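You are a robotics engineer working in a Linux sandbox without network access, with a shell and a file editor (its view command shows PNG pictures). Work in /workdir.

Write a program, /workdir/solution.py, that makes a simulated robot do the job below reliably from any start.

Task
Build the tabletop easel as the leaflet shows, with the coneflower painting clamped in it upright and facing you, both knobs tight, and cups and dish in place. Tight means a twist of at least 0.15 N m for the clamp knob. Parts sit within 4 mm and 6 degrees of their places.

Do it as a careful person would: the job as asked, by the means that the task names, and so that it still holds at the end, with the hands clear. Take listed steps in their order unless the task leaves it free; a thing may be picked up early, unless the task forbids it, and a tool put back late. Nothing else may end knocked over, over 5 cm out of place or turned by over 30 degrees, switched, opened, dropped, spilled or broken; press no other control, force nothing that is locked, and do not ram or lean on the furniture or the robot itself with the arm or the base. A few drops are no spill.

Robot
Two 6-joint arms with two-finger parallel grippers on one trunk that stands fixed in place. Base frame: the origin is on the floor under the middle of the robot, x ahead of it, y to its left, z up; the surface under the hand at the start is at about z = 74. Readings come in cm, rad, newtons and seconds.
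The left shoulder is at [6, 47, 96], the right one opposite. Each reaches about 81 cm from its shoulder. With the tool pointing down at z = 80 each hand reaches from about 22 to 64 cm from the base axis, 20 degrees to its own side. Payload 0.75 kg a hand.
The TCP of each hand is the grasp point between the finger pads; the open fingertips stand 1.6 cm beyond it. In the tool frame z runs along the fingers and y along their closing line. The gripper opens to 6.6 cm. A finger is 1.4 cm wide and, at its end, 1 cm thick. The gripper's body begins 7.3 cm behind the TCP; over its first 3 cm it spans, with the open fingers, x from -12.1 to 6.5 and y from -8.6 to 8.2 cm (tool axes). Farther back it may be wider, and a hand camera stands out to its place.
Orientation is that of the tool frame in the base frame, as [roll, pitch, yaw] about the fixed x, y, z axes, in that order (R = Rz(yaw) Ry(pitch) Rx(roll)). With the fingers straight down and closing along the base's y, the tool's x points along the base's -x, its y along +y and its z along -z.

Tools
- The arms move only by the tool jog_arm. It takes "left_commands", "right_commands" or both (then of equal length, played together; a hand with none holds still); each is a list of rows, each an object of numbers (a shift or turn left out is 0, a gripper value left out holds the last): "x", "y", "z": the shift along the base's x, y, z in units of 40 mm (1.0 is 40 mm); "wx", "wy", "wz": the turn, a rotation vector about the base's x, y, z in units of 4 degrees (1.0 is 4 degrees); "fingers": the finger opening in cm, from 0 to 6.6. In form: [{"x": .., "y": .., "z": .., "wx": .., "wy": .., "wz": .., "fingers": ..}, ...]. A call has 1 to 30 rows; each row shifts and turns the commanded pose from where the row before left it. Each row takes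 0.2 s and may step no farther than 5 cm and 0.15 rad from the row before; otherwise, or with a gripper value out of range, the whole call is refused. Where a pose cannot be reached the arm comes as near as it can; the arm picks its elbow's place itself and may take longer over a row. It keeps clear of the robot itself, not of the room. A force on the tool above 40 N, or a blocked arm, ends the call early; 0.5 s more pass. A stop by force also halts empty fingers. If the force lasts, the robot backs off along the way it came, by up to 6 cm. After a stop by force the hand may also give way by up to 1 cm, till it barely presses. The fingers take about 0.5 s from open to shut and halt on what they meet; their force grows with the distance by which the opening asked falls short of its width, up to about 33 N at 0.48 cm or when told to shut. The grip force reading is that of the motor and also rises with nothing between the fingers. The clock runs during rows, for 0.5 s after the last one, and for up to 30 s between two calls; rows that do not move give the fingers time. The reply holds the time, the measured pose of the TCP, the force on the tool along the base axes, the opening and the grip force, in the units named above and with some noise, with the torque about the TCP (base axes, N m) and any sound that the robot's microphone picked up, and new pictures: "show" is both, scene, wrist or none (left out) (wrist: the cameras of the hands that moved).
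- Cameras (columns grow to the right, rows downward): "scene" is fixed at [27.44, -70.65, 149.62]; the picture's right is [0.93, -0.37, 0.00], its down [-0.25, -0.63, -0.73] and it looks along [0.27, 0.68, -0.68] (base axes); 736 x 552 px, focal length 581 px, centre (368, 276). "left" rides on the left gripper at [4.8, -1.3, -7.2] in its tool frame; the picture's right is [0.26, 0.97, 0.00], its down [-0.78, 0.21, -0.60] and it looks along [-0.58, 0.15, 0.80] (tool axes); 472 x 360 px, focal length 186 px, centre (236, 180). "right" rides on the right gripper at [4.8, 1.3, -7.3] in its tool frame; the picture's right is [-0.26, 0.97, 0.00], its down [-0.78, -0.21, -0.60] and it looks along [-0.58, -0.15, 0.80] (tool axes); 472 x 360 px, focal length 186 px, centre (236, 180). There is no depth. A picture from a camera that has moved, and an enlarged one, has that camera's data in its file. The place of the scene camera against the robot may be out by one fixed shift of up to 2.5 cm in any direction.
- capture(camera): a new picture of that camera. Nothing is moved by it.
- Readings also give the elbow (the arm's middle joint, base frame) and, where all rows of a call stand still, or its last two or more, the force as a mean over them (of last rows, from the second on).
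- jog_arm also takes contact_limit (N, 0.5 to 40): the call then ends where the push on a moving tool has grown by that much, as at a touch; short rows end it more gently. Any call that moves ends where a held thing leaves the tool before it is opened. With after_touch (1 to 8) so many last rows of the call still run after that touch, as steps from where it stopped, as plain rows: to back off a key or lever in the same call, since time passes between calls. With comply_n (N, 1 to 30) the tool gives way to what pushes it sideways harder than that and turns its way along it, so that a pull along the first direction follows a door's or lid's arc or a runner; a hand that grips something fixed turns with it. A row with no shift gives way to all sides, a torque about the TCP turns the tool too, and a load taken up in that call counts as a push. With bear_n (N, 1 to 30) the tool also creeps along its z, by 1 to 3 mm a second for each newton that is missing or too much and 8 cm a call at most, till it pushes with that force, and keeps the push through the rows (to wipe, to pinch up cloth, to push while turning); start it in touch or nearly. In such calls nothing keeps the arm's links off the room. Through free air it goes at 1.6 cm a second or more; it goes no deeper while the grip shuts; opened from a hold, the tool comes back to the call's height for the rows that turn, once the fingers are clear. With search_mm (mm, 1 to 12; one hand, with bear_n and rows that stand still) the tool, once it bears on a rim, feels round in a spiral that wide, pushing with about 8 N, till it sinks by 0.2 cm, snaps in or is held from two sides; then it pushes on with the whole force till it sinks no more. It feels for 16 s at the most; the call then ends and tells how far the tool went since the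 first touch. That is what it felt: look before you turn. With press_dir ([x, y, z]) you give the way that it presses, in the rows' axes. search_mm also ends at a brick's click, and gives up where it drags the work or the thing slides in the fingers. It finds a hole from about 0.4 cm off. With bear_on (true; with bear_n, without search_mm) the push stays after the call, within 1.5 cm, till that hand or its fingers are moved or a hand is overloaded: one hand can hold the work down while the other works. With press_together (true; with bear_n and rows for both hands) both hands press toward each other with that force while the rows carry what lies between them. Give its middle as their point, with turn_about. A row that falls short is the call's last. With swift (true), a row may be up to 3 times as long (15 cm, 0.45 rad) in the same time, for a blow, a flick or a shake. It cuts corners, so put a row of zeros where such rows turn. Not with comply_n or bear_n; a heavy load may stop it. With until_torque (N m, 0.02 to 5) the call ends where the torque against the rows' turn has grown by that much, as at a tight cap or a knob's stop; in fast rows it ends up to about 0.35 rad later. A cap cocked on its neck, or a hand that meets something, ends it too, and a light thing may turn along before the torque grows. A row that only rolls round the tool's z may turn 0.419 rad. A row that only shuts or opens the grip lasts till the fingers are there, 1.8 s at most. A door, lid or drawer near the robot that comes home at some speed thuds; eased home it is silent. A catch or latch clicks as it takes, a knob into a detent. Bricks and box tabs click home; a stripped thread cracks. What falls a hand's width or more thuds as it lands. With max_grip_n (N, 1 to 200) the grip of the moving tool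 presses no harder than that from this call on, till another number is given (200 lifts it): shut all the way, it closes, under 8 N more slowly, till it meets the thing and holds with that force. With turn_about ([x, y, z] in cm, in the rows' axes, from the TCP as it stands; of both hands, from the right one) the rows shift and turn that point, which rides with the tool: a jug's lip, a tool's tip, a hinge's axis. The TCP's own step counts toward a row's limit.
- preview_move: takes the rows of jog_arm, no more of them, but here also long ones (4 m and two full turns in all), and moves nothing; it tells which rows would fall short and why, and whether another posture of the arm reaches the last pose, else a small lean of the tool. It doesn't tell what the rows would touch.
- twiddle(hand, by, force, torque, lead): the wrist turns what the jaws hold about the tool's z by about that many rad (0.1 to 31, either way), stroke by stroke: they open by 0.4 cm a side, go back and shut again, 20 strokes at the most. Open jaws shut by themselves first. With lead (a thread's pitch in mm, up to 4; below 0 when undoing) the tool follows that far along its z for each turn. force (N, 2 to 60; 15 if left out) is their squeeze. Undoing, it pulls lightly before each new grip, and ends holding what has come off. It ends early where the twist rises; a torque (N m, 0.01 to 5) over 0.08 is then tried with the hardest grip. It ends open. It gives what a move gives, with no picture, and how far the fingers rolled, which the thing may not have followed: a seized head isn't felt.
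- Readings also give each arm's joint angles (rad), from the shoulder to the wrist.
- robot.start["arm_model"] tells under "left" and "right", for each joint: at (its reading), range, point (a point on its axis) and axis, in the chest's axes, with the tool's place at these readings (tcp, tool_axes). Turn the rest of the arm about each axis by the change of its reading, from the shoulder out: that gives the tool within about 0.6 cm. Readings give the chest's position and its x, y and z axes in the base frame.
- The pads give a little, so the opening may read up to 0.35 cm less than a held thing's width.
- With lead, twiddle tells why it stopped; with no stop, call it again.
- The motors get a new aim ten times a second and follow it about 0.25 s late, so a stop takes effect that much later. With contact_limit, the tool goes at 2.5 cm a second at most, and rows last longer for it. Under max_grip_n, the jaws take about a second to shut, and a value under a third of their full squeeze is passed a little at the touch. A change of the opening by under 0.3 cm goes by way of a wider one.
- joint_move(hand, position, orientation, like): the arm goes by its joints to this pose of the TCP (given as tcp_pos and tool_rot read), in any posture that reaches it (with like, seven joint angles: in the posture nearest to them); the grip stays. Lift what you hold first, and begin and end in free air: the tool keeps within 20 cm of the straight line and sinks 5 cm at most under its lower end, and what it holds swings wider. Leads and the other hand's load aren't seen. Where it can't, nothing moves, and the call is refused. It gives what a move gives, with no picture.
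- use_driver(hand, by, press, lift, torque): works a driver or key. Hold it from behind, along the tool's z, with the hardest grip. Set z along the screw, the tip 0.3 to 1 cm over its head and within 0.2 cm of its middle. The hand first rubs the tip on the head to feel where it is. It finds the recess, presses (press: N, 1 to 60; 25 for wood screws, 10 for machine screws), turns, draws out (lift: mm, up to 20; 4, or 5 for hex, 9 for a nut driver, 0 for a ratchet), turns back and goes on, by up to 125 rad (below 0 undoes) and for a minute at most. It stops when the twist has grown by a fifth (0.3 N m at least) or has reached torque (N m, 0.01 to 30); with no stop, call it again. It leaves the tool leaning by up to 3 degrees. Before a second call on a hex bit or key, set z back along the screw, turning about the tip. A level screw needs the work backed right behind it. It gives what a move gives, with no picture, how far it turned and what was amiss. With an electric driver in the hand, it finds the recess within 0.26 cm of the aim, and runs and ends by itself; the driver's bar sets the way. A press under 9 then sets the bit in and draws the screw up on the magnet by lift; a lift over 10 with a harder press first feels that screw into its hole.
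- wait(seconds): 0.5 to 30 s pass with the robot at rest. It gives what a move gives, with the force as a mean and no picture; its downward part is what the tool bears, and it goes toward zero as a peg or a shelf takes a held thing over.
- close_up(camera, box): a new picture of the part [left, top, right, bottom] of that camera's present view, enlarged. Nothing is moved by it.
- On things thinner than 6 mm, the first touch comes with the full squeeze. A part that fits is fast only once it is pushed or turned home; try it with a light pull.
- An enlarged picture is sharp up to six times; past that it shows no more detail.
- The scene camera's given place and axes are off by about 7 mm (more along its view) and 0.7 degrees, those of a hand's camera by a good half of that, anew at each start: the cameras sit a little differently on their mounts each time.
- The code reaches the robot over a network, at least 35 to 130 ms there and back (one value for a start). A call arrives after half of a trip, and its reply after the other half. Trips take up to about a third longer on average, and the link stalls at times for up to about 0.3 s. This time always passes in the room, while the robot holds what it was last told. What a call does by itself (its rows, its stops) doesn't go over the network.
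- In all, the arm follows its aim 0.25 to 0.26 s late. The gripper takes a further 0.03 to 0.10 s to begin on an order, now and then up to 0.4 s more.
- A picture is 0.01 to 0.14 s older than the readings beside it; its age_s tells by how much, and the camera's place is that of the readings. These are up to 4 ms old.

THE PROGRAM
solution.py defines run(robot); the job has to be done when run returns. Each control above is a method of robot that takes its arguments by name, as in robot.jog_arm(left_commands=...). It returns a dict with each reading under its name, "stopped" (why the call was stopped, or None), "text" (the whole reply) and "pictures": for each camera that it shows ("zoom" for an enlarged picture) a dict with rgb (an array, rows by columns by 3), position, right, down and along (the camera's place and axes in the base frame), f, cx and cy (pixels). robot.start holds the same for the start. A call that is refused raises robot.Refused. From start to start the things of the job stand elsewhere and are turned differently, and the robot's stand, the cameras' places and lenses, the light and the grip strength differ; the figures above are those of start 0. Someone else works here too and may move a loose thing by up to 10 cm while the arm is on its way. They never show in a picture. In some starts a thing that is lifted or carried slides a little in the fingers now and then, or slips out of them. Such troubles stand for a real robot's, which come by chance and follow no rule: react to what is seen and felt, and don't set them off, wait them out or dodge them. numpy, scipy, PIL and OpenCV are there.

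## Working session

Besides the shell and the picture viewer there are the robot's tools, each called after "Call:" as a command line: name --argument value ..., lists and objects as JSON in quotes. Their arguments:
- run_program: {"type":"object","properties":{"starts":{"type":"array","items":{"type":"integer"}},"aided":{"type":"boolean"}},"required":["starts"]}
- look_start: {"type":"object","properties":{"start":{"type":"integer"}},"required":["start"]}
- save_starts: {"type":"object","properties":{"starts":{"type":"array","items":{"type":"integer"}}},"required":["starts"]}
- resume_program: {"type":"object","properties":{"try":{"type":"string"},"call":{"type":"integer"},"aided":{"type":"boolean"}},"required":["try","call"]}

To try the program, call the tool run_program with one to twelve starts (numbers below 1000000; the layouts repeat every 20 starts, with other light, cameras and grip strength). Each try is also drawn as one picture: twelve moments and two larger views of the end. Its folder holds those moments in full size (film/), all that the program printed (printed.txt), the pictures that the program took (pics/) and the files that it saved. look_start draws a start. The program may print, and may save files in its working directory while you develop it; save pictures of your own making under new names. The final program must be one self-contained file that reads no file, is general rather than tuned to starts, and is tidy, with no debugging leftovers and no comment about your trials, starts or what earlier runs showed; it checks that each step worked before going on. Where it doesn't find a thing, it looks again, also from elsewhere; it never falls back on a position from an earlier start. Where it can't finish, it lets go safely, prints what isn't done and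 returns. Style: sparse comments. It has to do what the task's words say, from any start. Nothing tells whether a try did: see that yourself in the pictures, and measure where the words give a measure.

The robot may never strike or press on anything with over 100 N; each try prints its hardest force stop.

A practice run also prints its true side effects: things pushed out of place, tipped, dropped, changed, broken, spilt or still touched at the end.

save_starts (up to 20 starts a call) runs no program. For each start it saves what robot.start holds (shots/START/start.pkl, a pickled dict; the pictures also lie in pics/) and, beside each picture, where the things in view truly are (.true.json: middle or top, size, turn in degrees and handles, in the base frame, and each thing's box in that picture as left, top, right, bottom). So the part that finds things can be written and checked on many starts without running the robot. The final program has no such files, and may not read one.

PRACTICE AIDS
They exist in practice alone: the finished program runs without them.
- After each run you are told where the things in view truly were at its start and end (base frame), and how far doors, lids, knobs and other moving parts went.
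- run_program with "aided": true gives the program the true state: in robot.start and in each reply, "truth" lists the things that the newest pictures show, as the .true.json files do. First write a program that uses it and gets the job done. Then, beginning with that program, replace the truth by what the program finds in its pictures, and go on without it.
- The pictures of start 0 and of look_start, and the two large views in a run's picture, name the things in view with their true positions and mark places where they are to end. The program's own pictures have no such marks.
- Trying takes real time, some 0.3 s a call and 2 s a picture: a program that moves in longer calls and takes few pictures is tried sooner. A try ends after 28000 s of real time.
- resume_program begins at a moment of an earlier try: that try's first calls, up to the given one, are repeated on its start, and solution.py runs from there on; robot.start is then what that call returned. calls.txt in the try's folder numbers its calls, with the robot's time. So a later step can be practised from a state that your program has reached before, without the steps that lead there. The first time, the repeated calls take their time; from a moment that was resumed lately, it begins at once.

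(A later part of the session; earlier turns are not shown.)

```bash
cd /workdir; cat src/g_handling.py
```

```text
# ---------------------------------------------------------------- ways to hold the parts

STEPS = (-6.5, -4, -2, 0, 2, 4, 6.5)
SPINS = turn(Z, np.arange(0, 360, 15))
# For each grip: the point between the pads, the line that they close along, and the width.
GRIPS = {
    'base': [(apply(FRAME, (0, s * SPAN, SOCKET - 2.4)), Y, 3.57) for s in SIDES],
    'upright': [((0, 0, z), axis, width) for z in range(6, 23, 3) for axis, width in ((Y, 1.98), (X, 1.38))],
    'peg': [((0, 0, 0.85), Y, 1.4), ((0, 0, -1.2), Y, 0.57), ((0, 0, -0.25), Z, 3.5)],
    'ledge': [((-1.05, y, 0.9), X, 5.1) for y in STEPS] + [((-1.75, y, 1.14), Z, 2.28) for y in STEPS],
    'painting': [((0, s * 7.2, z), X, 0.4) for s in SIDES for z in (1.5, 3.5, 5.5, 7.5, 9.5)]
    + [((0, y, z), X, 0.4) for y in np.arange(-6, 7, 1.5) for z in (0.8, 10.2)],
    'clamp': [((-0.2, y, 0.85), X, 3.4) for y in STEPS] + [((0.3, y, 0.8), Z, 1.6) for y in STEPS],
    'rail': [((0, y, 0.72), X, 2.4) for y in STEPS] + [((0, y, 0.6), Z, 1.2) for y in STEPS[1:-1]],
    'knob': [((0, 0, 1.05), Y, 2.68), ((0.3, 0, 0.8), Z, 1.6)],
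    'cup': [((0, 0, 2.5), Y, 4.2), ((0, 2.02, 2.9), Y, 0.15)],
    'dish': [((0, y, 1.3), X, 4.4) for y in (-2, 0, 2)] + [((0, 3.15, 1.4), Y, 0.3), ((2.05, 0, 1.4), X, 0.3)],
}
OFF_CENTRE = {'upright': 0.14, 'ledge': 0.3, 'painting': 0.12, 'clamp': 0.3, 'rail': 0.35}
WIDER, LOOSE, SHALLOW = 1.6, 0.8, 0.3
SLANT, SCOOP_GAP = 27 * DEG, 6.2


class Holds:
    """Poses G of the tool in a part's frame, by kind of hold and by the part's symmetries."""

    def __init__(self, name, G, width, cost, spun=True):
        self.name, self.width, self.cost = name, np.asarray(width, float), np.asarray(cost, float)
        self.G = SPINS[::24 if not spun else 1 if name in ROUND else 12 if name in TWOFOLD else 24] @ G[:, None]

    def only(self, some):
        return Holds(self.name, self.G[some, 0], self.width[some], self.cost[some])

    def askew(self, T, shoulders):
        """Some holds from above on a part that lies at T, turned off square about the vertical and raised a little."""
        poses = (T @ self.G).reshape(-1, 4, 4)
        some = np.flatnonzero((poses[:, 2, 2] < -0.3) & (np.abs(poses[:, 2, 1]) < 0.3))
        stretch = np.min([norm(apply(poses[some], -20 * Z) - shoulder, axis=1) for shoulder in shoulders], 0)
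        some = np.union1d(some[np.argsort(stretch)[:200]], RANDOM.permutation(some)[:400])
        degrees, lifts = box((-32, -16, 0, 16, 32), (0, 0.25), (0,)).T[:2, :, None]
        pads, kinds = apply(poses[some], PAD), some // self.G.shape[1]
        G = inv(T) @ shift(z=lifts) @ pose(pads) @ turn(Z, degrees) @ pose(-pads) @ poses[some]
        width, cost = self.width[kinds] + 2 * np.tan(np.abs(degrees) * DEG), self.cost[kinds] + np.abs(degrees) / 8 + 3 * lifts
        return Holds(self.name, G.reshape(-1, 4, 4), width.ravel(), cost.ravel(), False)

    def rate(self, arm, tracks, extra, bodies):
        """Arm.reach for a track from each pose, by hold and symmetry."""
        cost, q = arm.reach(tracks, np.repeat(np.minimum(self.width + extra, OPEN), self.G.shape[1]), bodies, 0.05)
        return cost.reshape(self.G.shape[:2]), q[:, 0].reshape(*self.G.shape[:2], 6)


@functools.cache
def all_holds(name, degrees=15):
    shape, rows = SHAPES[name], []
    points = shape.P[np.unique(shape.P // min(0.7, shape.radius / 6), axis=0, return_index=True)[1]]
    for point, axis, width in GRIPS[name]:
        turns = (turn(Y, np.arange(0, 360, degrees))[:, None] @ SPINS[::12]).reshape(-1, 4, 4)
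        poses = pose(point, facing(np.roll(axis, 1), axis)) @ turns @ pose(-PAD)
        local = apply(inv(poses), points)
        room = [solid.depth(local) - 0.7 for solid in gripper_shape(1).solids + gripper_shape(-1).solids]
        room += [solid.depth(local - (0, s * (width / 2 + 0.15), 0)) for s in SIDES for solid in FINGERS[s].solids]
        cost = OFF_CENTRE.get(name, 0.06) * norm(point - shape.centre) + (name == 'cup' and width < 1)
        rows += [(G @ shift(z=-back), width, cost + 3 * back) for G in poses[np.min(room, (0, 2)) > 0] for back in (0, SHALLOW)]
    return Holds(name, *map(np.array, zip(*rows)))


def cheapest(cost, most):
    return np.argsort(cost)[:min(np.isfinite(cost).sum(), most)]


def leaning(way, degrees):
    """Downward directions that lean along a level way by these angles."""
    return np.outer(np.sin(degrees * DEG), way) - np.outer(np.cos(degrees * DEG), Z)


def lies_flat(part, T):
    return part.name == 'painting' and abs(T[2, 0]) > 0.8 and not part.held


def scoop(T, G, ground):
    """For holds G on a painting that lies at T: the slanted tool's poses with its lower finger before the edge
    and under it, and the height of the gap there."""
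    pad, way = apply(G, PAD), G[:, :3, 2]
    inset = np.min(((8, 5.5) + np.sign(way[:, 1:]) * (pad[:, 1:] - (0, 5.5))) / (np.abs(way[:, 1:]) + 1e-9), 1)
    edge, ahead, across = apply(T, pad - way * inset[:, None]), unit(way @ T[:3, :3].T * (1, 1, 0)), (T @ G)[:, :3, 0]
    floor = np.max([ground.height(edge + a * ahead + b * across) for a in (-1.5, 0, 1.2) for b in (-1.1, 1.1)], 0)
    gap = np.where(inset < 1, np.minimum(edge[:, 2] - 0.2 - 0.7 * np.abs(across[:, 2]) - floor, 1.5), 0)
    R = facing(np.cos(SLANT) * ahead - np.sin(SLANT) * Z, (T @ G)[:, :3, 1])
    tip = np.sign(R[:, 2:, 1]) * (0, -SCOOP_GAP / 2 - 1, 0) + (0, 0, 1.6)
    depth = (gap - np.cos(SLANT)) / np.tan(SLANT) - np.sin(SLANT) + 0.6
    return np.stack([pose(edge + ahead * d[:, None] - Z * (gap[:, None] + 0.1), R) @ pose(-tip) for d in (0 * gap - 1.3, depth)], 1), gap


class Place:
    """Where a part goes. It goes down its own z for depth once its mouths meet the bodies in sight, entering
    by one of the entries: tracks of poses against that of the first touch."""

    def __init__(self, where, depth, sight, mouths=((0, 0, 0),), entries=shift(z=np.array([(0.25, -0.7)])), above=2.0):
        self.where, self.depth, self.sight, self.entries = where, depth, sight, entries
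        self.mouths, self.above = np.array(mouths, float), above

    def pose(self, out=0.0):
        return self.where() @ shift(z=out)

    def track(self):
        return self.pose(np.r_[self.depth + self.above, np.linspace(self.depth, 0, 2 + int(self.depth / 3))])


class Thread(Place):
    """A place that a part is screwed down into."""

    def track(self):
        return self.pose(self.depth + np.array((self.above, 0, 0, 0))) @ turn(Z, np.array((0, 0, -30, -60)))


class Spot:
    """A pose in which a part can be set down."""

    def __init__(self, T):
        self.T, self.mouths = T, np.zeros((0, 3))

    def track(self):
        return shift(z=np.array((3, 0))) @ self.T


# ---------------------------------------------------------------- planning a part's way

class Planner(Bench):
    def holder(self, part):
        return next((arm for arm in self.arms if arm.held is part), None)

    def scenery(self, part):
        return self.fixed + [p for p in self.parts if p is not part and not p.held]

    def approaches(self, arm, part, holds, T=None, more=()):
        """Costs and joint angles, by hold and symmetry, of picking the part up."""
        T, G = part.T if T is None else T, holds.G.reshape(-1, 4, 4)
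        poses, gap = scoop(T, G, self.ground()) if lies_flat(part, T) else ((T @ G)[:, None], np.full(len(G), 1.5))
        tracks = np.concatenate([poses[:, :1] @ shift(z=np.array((-7, -3))), poses, shift(z=3) @ poses[:, -1:]], 1)
        tracks[gap < 1.03] = np.nan
        cost, q = holds.rate(arm, tracks, SCOOP_GAP - 0.4 if lies_flat(part, T) else WIDER, self.scenery(part) + list(more))
        return cost + 0.08 * np.nan_to_num(norm((q - arm.q) * PACE, axis=-1)) + 5 * (1.5 - gap).reshape(cost.shape), q

    def ease(self, part, T=None, more=()):
        """The least cost of picking the part up."""
        holds, picks = self.beginnings(part, T, more)
        return min(np.min(cost + holds.cost[:, None]) for cost, _ in picks.values())

    def steering(self, part, poses, holds):
        """The cost, arm, hold, width and joint angles with which the part is best gripped and led through the poses."""
        T, options = poses @ holds.G.reshape(-1, 1, 4, 4), []
        tracks = np.concatenate([T[:, :1] @ shift(z=np.array((-6, -3))), T, T[:, -1:] @ shift(z=-5)], 1)
        for arm in self.arms:
            cost, q = holds.rate(arm, tracks, WIDER, self.scenery(part))
            cost += holds.cost[:, None]
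            k = np.unravel_index(cost.argmin(), cost.shape)
            options.append((cost[k], arm, holds.G[k], holds.width[k[0]], q[k]))
        return min(options, key=first)

    def deliveries(self, arm, part, holds, place):
        """Costs and joint angles, by hold and symmetry, of putting the part in its place and drawing back."""
        T = place.track() @ holds.G.reshape(-1, 1, 4, 4)
        cost, q = holds.rate(arm, np.concatenate([T, T[:, -1:] @ shift(z=np.array((-2, -5)))], 1), LOOSE, self.scenery(part))
        seen = apply(inv(holds.G @ arm.camera.local), place.mouths)
        unseen = np.any(np.abs(seen[..., :2] + (0, 0.35) * seen[..., 2:]) > (1.1, 0.45) * seen[..., 2:], -1)
        return cost + 1.5 * unseen.sum(-1) / max(len(place.mouths), 1) + holds.cost[:, None], q

    def crowding(self, arm, G, width, holds):
        """The cost of each hold for the other hand while this one has the hold G."""
        bodies = [Body('hand', body.shape, G @ shift(y=s * (width + LOOSE) / 2))
                  for body, s in zip([arm.hand] + arm.fingers, (0, 1, -1))]
        balls = arm.other.hand_balls(np.minimum(holds.width + WIDER, OPEN))[:, None]
        room = clearance(apply(holds.G, balls[..., :3]), balls[..., 3], bodies)
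        return np.where(room > 0.5, 1 / np.maximum(room, 0.5), np.inf)

    def meeting(self, part, giver, given, taken, width):
        """The cost and both arms' joint angles for a handover from the hold given to the hold taken."""
        R = Rotation.random(1500, RANDOM).as_matrix()
        T = pose(RANDOM.uniform((24, -16, 82), (46, 16, 104), (1500, 3)), R) @ pose(-part.shape.centre)
        balls, bodies = part.shape.balls(), self.scenery(part)
        T = T[clearance(apply(T, balls[:, :3]), balls[:, 3], bodies) > 2.5]
        backs = shift(z=np.array((0, -3, -6)))
        mine, q = giver.reach((T @ given)[:, None] @ backs, width[0] + LOOSE, bodies, 1.5)
        T, mine, q = T[mine < np.inf], mine[mine < np.inf], q[mine < np.inf]
        theirs, r = giver.other.reach((T @ taken)[:, None] @ backs, width[1] + WIDER, bodies, 1.5)
        cost = mine + theirs + 0.08 * (apply(T, part.shape.centre)[:, 2] - 82)
        for i in cheapest(cost, 8):
            if min(giver.other.room(r[i], width[1] + WIDER, giver.bodies_at(q[i, 0], width[0])).min(),
                   giver.room(q[i], width[0] + LOOSE, giver.other.bodies_at(r[i, 0], width[1])).min()) > 0.3:
                return cost[i], q[i, 0], r[i, 2]
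        return np.inf, None, None

    def handovers(self, part, firsts, starts, ends, twice):
        """Options that go on with a handover: their cost, the first arm, its hold, and what it does next."""
        holds, pairs, options = all_holds(part.name), [], []
        for arm, start in starts.items():
            onward = ends[arm.other]
            for k in cheapest(ends[arm], 6 * twice):
                back = self.crowding(arm, holds.G[k, 0], holds.width[k], holds).min(1)
                onward = np.minimum(onward, ends[arm][k] + back + holds.cost + 8)
            some = cheapest(onward, 120)
            seconds = holds.only(some)
            for k in cheapest(start + firsts.cost, 24 * (len(some) > 0)):
                cost = (start[k] + firsts.cost[k] + onward[some, None]
                        + self.crowding(arm, firsts.G[k, 0], firsts.width[k], seconds))
                pairs += [(cost[i].min(), arm, k, seconds.G[i, cost[i].argmin()], seconds.width[i])
                          for i in cheapest(cost.min(1), 12 if part.held else 2)]
        for cost, arm, k, G, width in sorted(pairs, key=first)[:24]:
            if cost + 5 < min(options, key=first, default=[np.inf])[0]:
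                extra, *angles = self.meeting(part, arm, firsts.G[k, 0], G, (firsts.width[k], width))
                options.append((cost + extra + 2, arm, k, (G, width, *angles)))
        return options

    def spots(self, part):
        """Poses in which the part could lie free of all else, on either side of the easel."""
        grid, radius = box(np.arange(-18, 14, 1.5), np.arange(-54, 54.1, 1.5), (0,)), part.shape.radius
        inside = np.min((16.5, 42) - np.abs(grid[:, :2]), 1)
        grid[:, 2] = (TABLE_Z - BOARD_Z) * (inside < 0)
        grid = apply(self.board.T, grid[(np.abs(inside) > min(radius + 0.5, 5)) & (grid[:, 0] - radius > -19)])
        others = [b for b in self.scenery(part) + [self.outline] if b not in (self.board, self.table)]
        room = clearance(grid[:, None] + Z, radius, others, 5)
        cost = norm(np.abs(grid[:, :2]) - (40, 22), axis=1) / 8 + np.where(room > 0.5, 6 / (np.abs(room) + 0.1), np.inf)
        ups = np.unique(UPS[part.name], axis=0)
        if not part.held:
            ups = ups[[np.argmax(ups @ part.T[2, :3])]]
        for side in SIDES:
            for point in grid[cheapest(np.where(grid[:, 1] * side > 0, cost, np.inf), 1)]:
                for up in ups:
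                    for R in (SPINS[::24 if part.name in ROUND and up[2] else 3] @ pose(R=swing(up, Z)))[:, :3, :3]:
                        lowest = (part.shape.corners @ R.T)[:, 2].min()
                        yield Spot(pose(point - (R @ part.shape.centre) * (1, 1, 0) - lowest * Z, R))

    def stagings(self, part, firsts, starts, ends):
        """Options that go on by setting the part down where it can be taken better."""
        holds, options = all_holds(part.name), []
        for spot in self.spots(part):
            puts = []
            for arm, start in starts.items():
                some = cheapest(start + firsts.cost, 40)
                cost = start[some] + self.deliveries(arm, part, firsts.only(some), spot)[0].min(1)
                puts += [(cost[i], arm, some[i]) for i in cheapest(cost, 1)]
            if puts:
                onward = 30 - 5 * (spot.T[2, :3] @ UPS[part.name][0])
                for arm, end in ends.items():
                    some = cheapest(end, 30)
                    again = self.approaches(arm, part, holds.only(some), spot.T, [self.outline])[0].min(1)
                    onward = np.min(np.r_[onward, again + end[some]])
                cost, arm, k = min(puts, key=first)
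                options.append((cost + onward + 4, arm, k, spot))
        return options

    def beginnings(self, part, T=None, more=()):
        """The holds that there are to begin with, and for each arm their costs and joint angles."""
        arm, holds = self.holder(part), all_holds(part.name)
        if arm:
            return Holds(part.name, inv(part.local)[None], [arm.width], [0]), {arm: (np.zeros((1, 1)), arm.q[None, None])}
< truncated lines 259-322 >
..._) in picks.items()}
        ends = {arm: self.deliveries(arm, part, firsts, place)[0].min(1) for arm in starts}
        options = [(np.inf if aside else np.min(starts[arm] + ends[arm]), arm, np.argmin(starts[arm] + ends[arm]), None)
                   for arm in starts]
        if min(options, key=first)[0] > 9:
            if firsts is not holds:
                ends = {arm: self.deliveries(arm, part, holds, place)[0].min(1) for arm in self.arms}
            if part.name in OFF_CENTRE and not aside:
                options += self.handovers(part, firsts, starts, ends, False)
            if min(options, key=first)[0] > 16 and part.name != 'painting':
                options += self.stagings(part, firsts, starts, ends)
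            if min(options, key=first)[0] > 25 and not aside:
                options += self.handovers(part, firsts, starts, ends, True)
        log('PLAN',part.name,[('%.1f'%o[0],o[1].name[0],type(o[3]).__name__) for o in sorted(options,key=first)[:3]]) #DEV
        cost, arm, k, then = min(options, key=first)
        if cost == np.inf:
            raise Mishap('no way was found to bring the %s to its place' % part.name)
        j = picks[arm][0][k].argmin()
        return arm, firsts.G[k, j], firsts.width[k], picks[arm][1][k, j], then


# ---------------------------------------------------------------- picking, handing over and putting in

class Hands(Planner):
    def fetch(self, part, place, aside=False):
        """Gets the part into a hand that can put it in its place and returns that arm; or just sets it aside."""
        for _ in range(9):
            arm, G, width, q, then = self.plan(part, place, aside)
            log('   hold',arm.name,apply(G,PAD),'z',G[:3,2],'y',G[:3,1],'q',q) #DEV
            if not part.held:
                self.pick(arm, part, G, width, q)
            elif then is None:
                return arm
            elif isinstance(then, Spot):
                self.set_down(arm, part, then)
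                if aside:
                    return None
            else:
                self.hand_over(arm, part, *then)
        raise Mishap('the %s could not be taken hold of' % part.name)

    def views(self, arms, points):
        """Enlarged views of the points from the scene's camera and these arms', if they show any of them."""
        return [self.snap(arm, points) for arm in arms + [None] if self.shows(arm, points, self.parts) > 0.1]

    def look_at(self, arms, part):
        """Sharpens the pose of a part that a hand is near."""
        views = self.views(arms, part.corners)
        self.unsettle(part, 0.1)
        if not self.fit(views, [part], 0.55):
            raise Mishap('the %s is not where it was' % part.name)

    def identify(self, arm, part):
        """Makes sure from close by how the part lies, or finds where it has gone. True if it is as was thought."""
        wide, T = self.snap(arm), part.T
        self.orient(wide, [part])
        views = self.views([arm], part.corners + RANDOM.normal(size=part.corners.shape) * 0.4)
        part.found = False
        if not (self.adopt(part, [(T, 1)], views) and self.borne_out(views, part) > 0.7):
            part.found = False
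            self.seek([part], views + [wide], apply(T, part.shape.centre))
        if not part.found:
            raise Mishap('the %s has gone' % part.name)
        return norm(part.centre - apply(T, part.shape.centre)) < 0.6 and apart(T, part.T)[1] < 10

    def inspect(self, part):
        """Has the nearer hand's camera look at a part."""
        arm = self.arms[int(part.centre[1] < 0)]
        self.park(arm.other)
        way = unit(part.centre - arm.shoulder.T[:3, 3]) - 0.6 * Z
        self.travel(arm, self.vantage(arm, part.corners, 17 + part.shape.radius, way, 45), OPEN)
        self.identify(arm, part)

    def shove(self, part):
        cost, arm, track, gap, q, goal = min(self.pushes(part), key=first, default=[np.inf] * 6)
        if cost == np.inf:
            raise Mishap('the %s can be neither gripped nor pushed' % part.name)
        log('SHOVE',part.name,'%.1f'%cost,arm.name,part.centre,apply(goal,part.shape.centre)) #DEV
        self.park(arm.other)
        self.travel(arm, q, gap)
        if self.identify(arm, part):
            arm.slide(shift(z=0.7) @ track[1])
            arm.settle(shift(z=0.5) @ track[1], 0.2)
            arm.slide(shift(z=-0.2) @ track[1:3], 0.7, pressing=True)
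            arm.slide([blend(track[2], track[1], 0.4 / apart(*track[1:3])[0]), track[3]])
            part.local = goal
            self.identify(arm, part)

    def close_on(self, arm, part, G, width):
        scooped = lies_flat(part, part.T)

        def stages():
            return scoop(part.T, G[None], self.ground())[0][0] if scooped else [part.T @ G]

        arm.slide(stages()[0] @ shift(z=-2.6), 2)
        self.look_at([arm], part)
        if scooped:
            arm.settle(shift(z=0.6) @ stages()[0], 0.2, PAD)
            arm.slide(shift(z=-0.25) @ stages(), 0.5, pressing=True)
            arm.target = None
        else:
            arm.settle(stages()[0] @ shift(z=-2.2), 0.2, PAD, arm.T[:3, 2])
            arm.slide(stages()[0], 1)
            arm.settle(stages()[0], 0.13, PAD, tries=3)
        log('   closing, off by',apply(inv(stages()[-1])@arm.T,PAD)-PAD,arm.force) #DEV
        arm.grip(0)
        log('   gap %.2f for %.2f'%(arm.gap,width)) #DEV
        if not 0.3 * width - 0.05 < arm.gap < width + 0.35:
            arm.grip(width + WIDER)
            arm.slide(arm.T @ shift(z=-5))
            raise Mishap('the %s was not gripped' % part.name)
        self.belief.attach(part, arm.hand)
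        expected = part.local @ G
        centred = shift(y=-apply(expected, PAD)[1]) @ pose(PAD, swing(expected[:3, 1], Y)) @ pose(-PAD) @ part.local
        arm.held, arm.width, arm.other.held = part, arm.gap + 0.1, None
        part.local, part.level = shift(z=0.5) @ inv(G) if scooped else centred, False
        self.unsettle(part, 0.5 if scooped else 0.15)
        return 3 + 4 * scooped

    def let_go(self, arm, parent=None, back=5):
        if arm.held:
            self.belief.attach(arm.held, parent)
        arm.held = arm.target = None
        arm.grip(arm.width + LOOSE)
        arm.slide(arm.T @ shift(z=-back))

    def pick(self, arm, part, G, width, q):
        self.park(arm.other)
        self.travel(arm, q, SCOOP_GAP if lies_flat(part, part.T) else width + WIDER)
        if self.identify(arm, part):
            lift = self.close_on(arm, part, G, width)
            arm.slide(shift(z=lift) @ arm.T, 1)
            self.check_hold(arm)

    def seize(self, part, poses, holds):
        """Grips a part where it is, so that it can be led through the poses; returns the arm, or None if there is no way."""
        cost, arm, G, width, q = self.steering(part, poses, holds)
        if cost < np.inf:
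            self.park(arm.other)
            self.travel(arm, q, width + WIDER)
            self.close_on(arm, part, G, width)
            return arm

    def check_hold(self, arm):
        if not self.gauge_hold(arm):
            raise Mishap('the %s is not in the hand as it should be' % arm.held.name)

    def gauge_hold(self, arm):
        """Finds how the part sits in the fingers; False if it can't be made out."""
        part, views, local = arm.held, self.views([arm], arm.held.corners), arm.held.local
        self.unsettle(part, 0.1)
        if self.fit(views, [part], 0.62):
            return True
        views = self.views([arm], apply(arm.T, PAD + box(*[(-1, 1)] * 3) * (part.shape.radius + 1)))
        before, results = self.belief.save(), []
        for axis, degrees in [(Y, a) for a in (0, -20, 20, -45, 45, -75, 75)] + [(axis, a) for axis in (X, Z) for a in (-18, 18)]:
            part.local = turn(axis, degrees, PAD) @ local
            self.unsettle(part, 0.6)
            self.fit(views, [part], 0.3)
            results.append((self.borne_out(views, part) or 0, self.belief.save()))
            self.belief.restore(before)
        share, best = max(results, key=first)
        log('   rehold',*['%.2f'%r[0] for r in results]) #DEV
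        if share > 0.58:
            self.belief.restore(best)
        return share > 0.58

    def hand_over(self, giver, part, G, width, q, r):
        taker = giver.other
        log('   to',apply(G,PAD),'z',G[:3,2],'y',G[:3,1]) #DEV
        self.park(taker)
        self.travel(giver, q)
        self.check_hold(giver)
        self.travel(taker, r, width + WIDER)
        self.look_at([taker], part)
        self.close_on(taker, part, G, width)
        self.let_go(giver, back=6)
        self.park(giver)
        self.check_hold(taker)

    def carry(self, arm, poses, step=0.5, **limits):
        """Moves the held part through these poses, pressing on what is in its way."""
        arm.slide(poses @ inv(arm.held.local), step, pressing=True, **limits)

    def bring(self, arm, part, place):
        """Brings the part to the beginning of its way in."""
        holds = Holds(part.name, inv(part.local)[None], [arm.width], [0])
        cost, q = self.deliveries(arm, part, holds, place)
        part.local = inv(holds.G[0, cost.argmin()])
        self.unsettle(part, 0.05)
        self.travel(arm, q[0, cost.argmin()])

    def set_down(self, arm, part, spot):
        self.bring(arm, part, spot)
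        self.gauge_hold(arm)
        arm.settle(shift(z=0.6) @ spot.T @ inv(part.local), 0.25)
        self.carry(arm, shift(z=-0.3) @ spot.T)
        self.let_go(arm)
        self.identify(arm, part)

    def sight(self, part, place):
        """Measures how the held part lies against its place."""
        views = []
        for mouth in place.mouths:
            ends = np.array([apply(part.T, mouth), apply(place.pose(place.depth), mouth)])
            views += self.views(self.arms, (ends[:, None] + box(*[(-1.4, 1.4)] * 3)).reshape(-1, 3))
        self.unsettle(part, 0.03)
        for body in place.sight:
            self.unsettle(body, 0.02)
        if not (self.fit(views, place.sight + [part], 0.55) or self.refit(views, part, place)):
            raise Mishap('the %s and its place do not look as they should' % part.name)
        doubt = max(norm(self.belief.doubt(part, place.sight[0], part.T @ pose(m))[:2]) for m in place.mouths) #DEV
        log('   sight',len(views),'doubt %.3f'%doubt,'off',*[apply(inv(place.pose(place.depth))@part.T,m)-m for m in place.mouths],rotvec(inv(place.pose())@part.T)/DEG) #DEV

    def refit(self, views, part, place):
        """Fits the views again, allowing for the part and the easel having shifted."""
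        if part.held:
            self.check_hold(self.holder(part))
        for body in {part, self.base, *place.sight}:
            self.unsettle(body, 0.25)
        return self.fit(views, place.sight + [part], 0.5)

    def short(self, part, place):
        """How far the part is from home."""
        return np.mean((apply(inv(place.pose()) @ part.T, place.mouths) - place.mouths)[:, 2])

    def engaged(self, part, place, within=0.45):
        """Whether the part is in its place or on the last of its way there."""
        local, middle = inv(place.pose()) @ part.T, place.mouths.mean(0)
        square = 1 if part.name in ROUND else abs(local[0, 0]) if part.name in TWOFOLD + ('upright',) else local[0, 0]
        return (norm((apply(local, middle) - middle)[:2]) < within and min(square, local[2, 2]) > np.cos(within / 2)
                and -0.6 < self.short(part, place) < place.depth + within - 0.4)

    def square(self, part, place):
        """Of the poses that look alike, takes the one that is turned like the place."""
        degrees = heading(inv(place.pose()) @ part.T)
        part.local = part.local @ turn(Z, -degrees if part.name in ROUND else 180 * round(degrees / 180))

    def watch(self, arm, place):
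        """Brings the arm's camera to where it sees a part meet its place."""
        points = apply(place.pose(place.depth), (place.mouths[:, None] + box((-1.5, 1.5), (-1.5, 1.5), (0.3,))).reshape(-1, 3))
        way = unit(points.mean(0) - arm.shoulder.T[:3, 3] + (0, 0, -10))
        self.travel(arm, self.vantage(arm, points, 19 + np.ptp(place.mouths[:, 1]) / 2, way, 50), OPEN)

    def line_up(self, arm, part, place, start):
        for lift, within in ((0.4, 0.15), (0.08, 0.07)):
            T = place.pose(place.depth + lift) @ start @ inv(part.local)
            arm.settle(T, within, apply(part.local, place.mouths.mean(0)), part.T[:3, 2] * (lift > 0.2))
            self.sight(part, place)

    def enter(self, arm, part, place):
        tracks = place.pose(place.depth) @ place.entries @ inv(part.local)
        cost = arm.reach(tracks, arm.width, self.obstacles(arm), -0.1)[0] * RANDOM.uniform(1, 1.3, len(tracks))
        entry = place.entries[cost.argmin()]
        self.line_up(arm, part, place, entry[0])
        self.carry(arm, place.pose(place.depth) @ entry[1:])
        if place.pose()[2, 2] < 0.5:
            self.unsettle(self.base, 0.2)
            self.sight(part, place)
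        log('   entered to %.2f'%(place.depth-self.short(part,place)),(inv(place.pose())@part.T)[:2,3],arm.force) #DEV
        return self.short(part, place) < place.depth + entry[-1, 2, 3] / 2

    def press_home(self, arm, part, place):
        """Slides the part home by stages, rocking it where it sticks."""
        for _ in range(8 + int(place.depth)):
            short = self.short(part, place)
            out = max(short - (1.3 if short > place.depth - 1.5 else 3), -0.5)
            self.carry(arm, place.pose(out), 0.5 if out < 1 else 1)
            left = self.short(part, place)
            log('   push to %.2f: %.2f'%(out,left),(inv(place.pose())@part.T)[:2,3],arm.force) #DEV
            if left < 0.15:
                return
            if left > max(out, 0) + 0.7 or short - left < 0.1:
                self.carry(arm, place.pose(left))
                self.check_hold(arm)
                self.sight(part, place)
                left = self.short(part, place)
                if left < 0.15:
                    return
                rocking = turn(np.array((X, Y, -X, -Y)), 2, place.mouths.mean(0))
                self.carry(arm, place.pose(left - 0.6) @ np.concatenate([rocking, [EYE]]))
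        raise Mishap('the %s sticks' % part.name)

    def put_in(self, arm, part, place):
        for _ in range(8):
            if self.enter(arm, part, place):
                return
            self.carry(arm, place.pose(place.depth + 0.7))
            arm.target = None
        raise Mishap('the %s does not go in' % part.name)

    def release(self, arm, part, place):
        self.let_go(arm, self.base)
        self.unsettle(part, 0.15)
        views = self.views(self.arms, part.corners)
        if not (self.fit(views, place.sight + [part], 0.55) or self.refit(views, part, place)):
            raise Mishap('the %s did not stay in its place' % part.name)
        log('   REST',part.name,offset(inv(place.pose())@part.T)*(1,1,1,57,57,57)) #DEV
```

```bash
cd /workdir; cat src/e_arm.py
```

```text
# ---------------------------------------------------------------- the arms

AXES = (Z, Y, Y, X, Y, X)
LINKS = (EYE, EYE, shift(5.955, 0, 30) @ turn(Y, -90), shift(30), EYE, EYE)
FLANGE = shift(19.97) @ turn(Y, 90)
PLAY = np.array([1.5, 12.5, 6.5, 2.5, 3.5, 2.0]) * 1e-3
GIVE = np.array([0, 2.6, 2.0, 9.0, 8.0, 0]) * 1e-3
WANDER = np.array([0.9, 0.9, 1.0, 1.5, 1.5, 1.2]) * 1e-3
PACE = np.array([3.0, 3.0, 2.5, 1.0, 1.2, 0.8])
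OPEN = 6.6


def spin(axis, angles):
    i, j = (np.argmax(axis) + 1) % 3, (np.argmax(axis) + 2) % 3
    T = np.tile(EYE, np.shape(angles) + (1, 1))
    T[..., i, i] = T[..., j, j] = np.cos(angles)
    T[..., j, i], T[..., i, j] = np.sin(angles), -np.sin(angles)
    return T


def joint_frames(q):
    """The frames of the six joints and of the tool, from the shoulder."""
    frames = [EYE]
    for j in range(6):
        frames.append(frames[-1] @ LINKS[j] @ spin(AXES[j], q[..., j]))
    return frames[1:] + [frames[-1] @ FLANGE]


def joint_angles(T):
    """Both wrist postures that put the tool at T, from the shoulder; NaN where it is out of reach."""
    wrist, upper = T[..., :3, 3] - 19.97 * T[..., :3, 2], np.hypot(5.955, 30)
    cosine = (np.sum(wrist ** 2, -1) - upper ** 2 - 900) / (60 * upper)
    bend = np.arccos(np.where(np.abs(cosine) < 1, cosine, np.nan))
    yaw, kink = np.arctan2(wrist[..., 1], wrist[..., 0]), np.arctan2(5.955, 30)
    lift = (np.arctan2(norm(wrist[..., :2], axis=-1), wrist[..., 2]) - kink
            - np.arctan2(30 * np.sin(bend), upper + 30 * cosine))
    M = (spin(Z, yaw) @ spin(Y, lift + bend + kink - np.pi / 2)).swapaxes(-1, -2) @ T @ spin(Y, -np.pi / 2)
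    pitch = np.arccos(np.clip(M[..., 0, 0], -1, 1))
    return np.stack([np.stack([yaw, lift, bend + kink, np.arctan2(s * M[..., 1, 0], -s * M[..., 2, 0]), s * pitch,
                               np.arctan2(s * M[..., 0, 1], s * M[..., 0, 2])], -1) for s in (1, -1)], -2)


def leeway(q):
    """How far the joints are from their limits."""
    bracket = np.maximum(-np.cos(q[..., 5]) * np.sign(q[..., 4]), 0)
    return np.nan_to_num(np.min([2.2 - np.abs(q[..., 0]), 1.24 - np.abs(q[..., 1]), q[..., 2] - 0.36, 2.75 - q[..., 2],
                                 3.0 - np.abs(q[..., 3]), 3.0 - np.abs(q[..., 5]), q[..., 4] + 1.8,
                                 2.1 - 0.45 * bracket - np.abs(q[..., 4])], 0), nan=-1)


def sag(q):
    """By how much each joint comes to rest short of its aim under the arm's weight."""
    frames = joint_frames(q)
    weights = ((1, apply(frames[1], (2, 0, 20)), 0.078), (2, apply(frames[2], (13, 0, 0)), 0.074),
               (5, apply(frames[6], (-1, 0, -11)), 0.088))
    moments = [sum(w * np.cross(p - frames[j][..., :3, 3], Z) for link, p, w in weights if link >= j) for j in range(6)]
    return GIVE * np.stack([np.sum(moments[j] * (frames[j][..., :3, :3] @ AXES[j]), -1) for j in range(6)], -1)


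def joint_twists(frames):
    back = inv(frames[6])
    return np.array([adjoint(back @ f)[:, 3:] @ axis for f, axis in zip(frames, AXES)]).T


def as_rows(aims):
    T = joint_frames(np.array(aims))[6]
    steps = [np.r_[(b - a)[:3, 3] / 4, rotvec(b @ inv(a)) / DEG / 4] for a, b in zip(T, T[1:])]
    shares = [int(max(norm(step[:3]) / 1.2, norm(step[3:]) / 2.1)) + 1 for step in steps]
    return [dict(zip(('x', 'y', 'z', 'wx', 'wy', 'wz'), map(float, step / n))) for step, n in zip(steps, shares) for _ in range(n)]


class Hand(Body):
    """The tool's frame: the joints' readings with a fixed and a wandering error for each."""

    def __init__(self, name, shape, shoulder):
        super().__init__(name, shape, parent=shoulder)
        self.q, self.trim = np.zeros(6), np.zeros(12)

    @property
    def error(self):
        return self.trim[:6] + self.trim[6:]

    def basis(self):
        return self.twists

    def move(self, step):
        self.trim = self.trim + step
        self.frames = joint_frames(self.q + self.error)
        self.local, self.twists = self.frames[6], np.tile(joint_twists(self.frames), 2)


class Arm:
    def __init__(self, robot, belief, side, trunk):
        self.robot, self.belief, self.side, self.name = robot, belief, side, 'left' if side > 0 else 'right'
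        self.signs = np.array([-side, 1, 1, -side, 1, -side])
        self.root = shift(6, 47 * side, 96)
        self.shoulder = Body('shoulder', local=self.root, parent=trunk)
        self.hand = Hand(self.name + ' hand', gripper_shape(side), self.shoulder)
        self.camera = Body(self.name + ' camera', local=MOUNTS[side], parent=self.hand)
        self.tips = [Body('finger', TIPS[s], parent=self.hand) for s in SIDES]
        self.fingers = [Body('finger', FINGERS[s], parent=self.hand) for s in SIDES]
        self.links = [Body('link', shape, parent=self.shoulder) for shape in (UPPER_ARM, FOREARM)]
        self.body_balls = np.vstack([self.hand.shape.balls() + (0, 0, 0, 0.5), WRIST_BALLS])
        belief.forget(self.shoulder, spread(0.3, 0.3))
        belief.forget(self.hand, np.diag(np.r_[np.array([0.7, 0.7, 0.7, 2.5, 2.5, 2.5]) * DEG, WANDER] ** 2))
        belief.forget(self.camera, spread(0.3, 0.45))
        self.read(robot.start)
        self.held, self.home, self.target, self.aim = None, None, None, self.q + sag(self.q)

    @property
    def q(self):
        return self.hand.q

    @property
    def T(self):
        return self.hand.T

    @property
    def origin(self):
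        """Where the next path begins: while the arm presses on something, where it is trying to get to."""
        return self.q if self.target is None else self.target

    @property
    def bodies(self):
        return [self.hand] + self.fingers + self.links

    def bodies_at(self, q, gap=OPEN):
        frames = [self.shoulder.T @ f for f in joint_frames(q + self.hand.error)]
        poses = [frames[6]] + [frames[6] @ shift(y=s * gap / 2) for s in SIDES] + frames[1:3]
        return [Body(body.name, body.shape, T) for body, T in zip(self.bodies, poses)]

    def read(self, reply):
        q = np.delete(reply[self.name + '_joint angles'], 2) * self.signs
        tool = pose(reply[self.name + '_tcp_pos'], Rotation.from_euler('xyz', reply[self.name + '_tool_rot']).as_matrix())
        frames, weight = joint_frames(q), np.array([0.07, 0.07, 0.07, 1, 1, 1])
        J = joint_twists(frames) * weight[:, None]
        q = q + np.linalg.solve(J.T @ J + np.eye(6), J.T @ (weight * offset(inv(self.root @ frames[6]) @ tool)))
        self.gap, self.force = reply[self.name + '_finger_gap'], np.array(reply[self.name + '_force'])
        self.torque = np.array(reply.get(self.name + '_wrist_torque',(0,0,0))) #DEV
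        kept = np.r_[np.ones(6), np.full(6, np.exp(-norm(q - self.q) / 0.15))]
        slot, P = self.belief.slots[self.hand], self.belief.P
        P[slot] *= kept[:, None]
        P[:, slot] *= kept
        P[slot, slot] += np.diag((1 - kept ** 2) * np.r_[WANDER, WANDER] ** 2)
        self.hand.q = q
        self.hand.move((kept - 1) * self.hand.trim)
        for s, tip, finger in zip(SIDES, self.tips, self.fingers):
            tip.local = finger.local = shift(y=s * self.gap / 2)
        self.links[0].local, self.links[1].local = self.hand.frames[1:3]

    def fk(self, q):
        return self.shoulder.T @ joint_frames(q + self.hand.error)[6]

    def ik(self, T):
        return joint_angles(inv(self.shoulder.T) @ T) - self.hand.error

    def hand_balls(self, gap):
        """Balls round the hand, in the tool's frame."""
        gap = np.asarray(gap, float)[..., None, None]
        fingers = [FINGER_BALLS * (1, s, 1, 1) + gap * (0, s / 2, 0, 0) for s in SIDES]
        return np.concatenate(fingers + [self.body_balls + 0 * gap], -2)

    def room(self, q, gap, bodies, load=None):
        """How near the arm comes to the bodies at each q; load is a held part's balls in the tool's frame."""
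        frames = [self.shoulder.T @ f for f in joint_frames(q + self.hand.error)]
        groups = [(frames[6], self.hand_balls(gap)), (frames[2], FOREARM_BALLS)] + ([] if load is None else [(frames[6], load)])
        centres = np.concatenate([apply(T, balls[..., :3]) for T, balls in groups], -2)
        radii = np.concatenate([np.broadcast_to(balls[..., 3], T.shape[:-2] + balls.shape[-2:-1]) for T, balls in groups], -1)
        elbow = clearance(apply(frames[1], 30 * Z)[..., None, :], 5.5, [body for body in bodies if body.shape is ROOM])
        return np.minimum(clearance(centres, radii, bodies), elbow)

    def load(self):
        if self.held:
            balls = self.held.shape.balls()
            return np.c_[apply(self.held.local, balls[:, :3]), balls[:, 3]]

    def reach(self, tracks, gap, bodies, least=0.0):
        """For tracks of hand poses (N, W, 4, 4): the cost of each, infinite where it won't do, and its joint angles."""
        q = self.ik(tracks)
        spare = np.minimum(leeway(q), np.abs(q[..., 4]) - 0.12).min(1)
        jump = np.abs(np.diff(q, axis=1, prepend=q[:, :1])).max((1, 3))
        cost = np.where((spare > 0.03) & (jump < 1.0), 0.12 / np.maximum(spare, 0.03) + jump + 1.5 * (q[:, 0, :, 4] < 0)
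                        + 0.1 * np.abs(q[:, 0, :, 3]) ** 2 + 0.03 * np.abs(q[:, 0, :, 5]) ** 2, np.inf)
        q, cost = q[np.arange(len(q)), :, cost.argmin(1)], cost.min(1)
        gap, room = np.broadcast_to(gap, cost.shape), np.full(len(cost), 3.0)
        for w in range(q.shape[1]):
            ok = np.isfinite(cost) & (room > least)
            room[ok] = np.minimum(room[ok], self.room(q[ok, w], gap[ok], bodies))
        return np.where(room > least, cost + 0.25 / (np.maximum(room - least, 0) + 0.15), np.inf), q

    def route(self, goal, bodies):
        """A path to the joint angles goal that keeps clear of the bodies, by a lazily checked road map."""
        load, ends = self.load(), np.array([self.q, goal])
        near = np.minimum(self.room(ends, self.gap, bodies, load) - 0.1, 1.5)
        up = self.held.local[:3, 2] if self.held and self.held.name in ('cup', 'dish') else None
        level = 0 if up is None else min((self.fk(ends)[:, 2, :3] @ up).min() - 0.05, 0.8)
        bent = 0.1 if ends[:, 4].min() > 0.1 else -np.inf

        def free(q):
            away = norm((q[:, None] - ends) * PACE, axis=-1)
            ok = (leeway(q) > min(0, leeway(ends).min() - 0.01)) & (q[:, 4] > bent)
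            ok &= up is None or self.fk(q)[:, 2, :3] @ up > level
            ok[ok] = self.room(q[ok], self.gap, bodies, load) > np.minimum((near + 1.5 * away).min(1), 1.5)[ok]
            return ok

        def passable(a, b):
            q = np.linspace(a, b, int(norm((b - a) * PACE) / 0.08) + 2)
            return free(q[::5]).all() and free(q).all()

        if passable(*ends):
            return [goal]
        for noise in (0.25, 0.5, 0.9, 0.35, 0.7, 1.2):
            T = self.fk(ends)[:, None]
            lifted = self.ik(np.concatenate([shift(z=np.array([4, 9, 16])) @ T, T @ shift(z=np.array([-4, -9, -14]))], 1))
            mixed = ends[0] + np.clip(RANDOM.uniform(-0.2, 1.2, (500, 1)), 0, 1) * (ends[1] - ends[0])
            mixed += RANDOM.normal(size=(500, 6)) * noise * (0.6, 0.7, 0.7, 1, 1, 1) - (0, 0.8 * noise, 0, 0, 0, 0)
            nodes = np.vstack([lifted.reshape(-1, 6), mixed[:160 if up is None else 500]])
            nodes = np.vstack([ends, nodes[free(nodes)][:140]])
            lengths = norm((nodes[:, None] - nodes) * PACE, axis=-1)
            lengths, checked = lengths + 0.25 * lengths ** 1.5 + 0.6, set()
            lengths[0, 1] = lengths[1, 0] = 0
            for _ in range(150):
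                before, path = dijkstra(lengths, indices=0, return_predecessors=True)[1], [1]
                while path[0] > 0:
                    path.insert(0, before[path[0]])
                if path[0] < 0:
                    break
                for a, b in zip(path, path[1:]):
                    if (a, b) not in checked and not passable(nodes[a], nodes[b]):
                        lengths[a, b] = lengths[b, a] = 0
                        break
                    checked.add((a, b))
                else:
                    return list(nodes[path[1:]])
        raise Mishap('no clear way for the %s arm' % self.name)

    def line(self, poses):
        """Joint angles along straight lines of the hand through these poses."""
        path = [self.origin]
        for T in np.reshape(poses, (-1, 4, 4)):
            here = self.fk(path[-1])
            count = int(max(apart(here, T)[0], apart(here, T)[1] / 4)) + 1
            for q in self.ik(blend(here, T, np.arange(1, count + 1) / count)):
                q = q[np.argmin(np.nan_to_num(norm(q - path[-1], axis=1), nan=9))]
                if leeway(q) < -0.05 or np.abs(q - path[-1]).max() > 0.6:
                    raise Mishap('the %s arm cannot follow a line' % self.name)
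                path.append(q)
        return path[1:]

    def aims(self, path, step):
        """Aims for the joints, row by row, that lead them along the path by their sag and friction."""
        knots = np.array([self.origin] + list(path))
        fine = np.vstack([np.linspace(a, b, int(np.abs(b - a).max() / 0.02) + 1, endpoint=False)
                          for a, b in zip(knots, knots[1:])] + [knots[-1]])
        T = joint_frames(fine)[6]
        cm, degrees = apart(T[1:], T[:-1])
        run = np.r_[0, np.cumsum(np.max([cm, degrees / 2.2, np.abs(np.diff(fine, axis=0)).max(1) * 20], 0) + 1e-6)]
        ramp = np.minimum(np.arange(1, 600) * 0.34, 1) * step
        count = next(n for n in range(1, 600) if np.minimum(ramp[:n], ramp[n - 1::-1]).sum() >= run[-1])
        marks = np.r_[0, 0, np.cumsum(np.minimum(ramp[:count], ramp[count - 1::-1]))]
        q = np.stack([np.interp(marks * run[-1] / marks[-1], run, column) for column in fine.T], 1)
        lead = self.aim - sag(self.origin) - self.origin
        excess = lead - np.clip(lead, -PLAY, PLAY)
        leads = [lead - excess + np.clip(0.35 * excess, -0.002, 0.002)]
        for moving in np.diff(q[1:], axis=0)[np.r_[0, 0:count]]:
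            leads.append(np.where(np.abs(moving) > 1e-5, np.sign(moving) * PLAY, np.clip(leads[-1], -PLAY, PLAY)))
        return q + sag(q) + leads

    def send(self, rows, **options):
        reply = self.robot.jog_arm(**{self.name + '_commands': rows}, **options)
        for arm in self.pair:
            arm.read(reply)
        if reply['stopped']:
            self.aim, self.target = self.q, None
            raise Mishap(reply['stopped'])
        return reply

    def drive(self, aims, fingers=None, target=None, **limits):
        """Plays the aims, of which the first is the present one."""
        rows, self.aim, self.target = as_rows(aims) + [{}], aims[-1], target
        if fingers is not None:
            rows[0]['fingers'] = float(np.clip(fingers, 0, OPEN))
        for part in np.array_split(rows, (len(rows) + 29) // 30):
            self.send(list(part), **limits)

    def follow(self, path, step=3.2, fingers=None, pressing=False, **limits):
        self.drive(self.aims(path, step), fingers, path[-1] if pressing else None, **limits)

    def settle(self, T, within=0.08, point=np.zeros(3), free=np.zeros(3), tries=6):
        """Brings a point of the tool to its place for the pose T, any error along the direction free counting less."""
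        for _ in range(tries):
            error = apply(self.T, point) - apply(T, point)
            if norm(error - 0.7 * free * (free @ error)) < within and apart(self.T, T)[1] < 8 * within:
                break
            q = self.line(T)[-1]
            aims = self.aims([np.where(np.abs(q - self.q) * PACE > 0.0012, q, self.q)], 1.5)
            # The controller passes over small changes of aim; a brief roll makes it take up the last one.
            self.drive(np.vstack([aims[:-1], aims[-1] - np.copysign((0, 0, 0, 0, 0, 0.02), aims[-1] - self.q), aims[-1]]))

    def slide(self, poses, step=1.5, **options):
        self.follow(self.line(poses), step, **options)

    def grip(self, gap, force=None):
        self.send([{'fingers': float(np.clip(gap, 0, OPEN))}], **({'max_grip_n': force} if force else {}))
```

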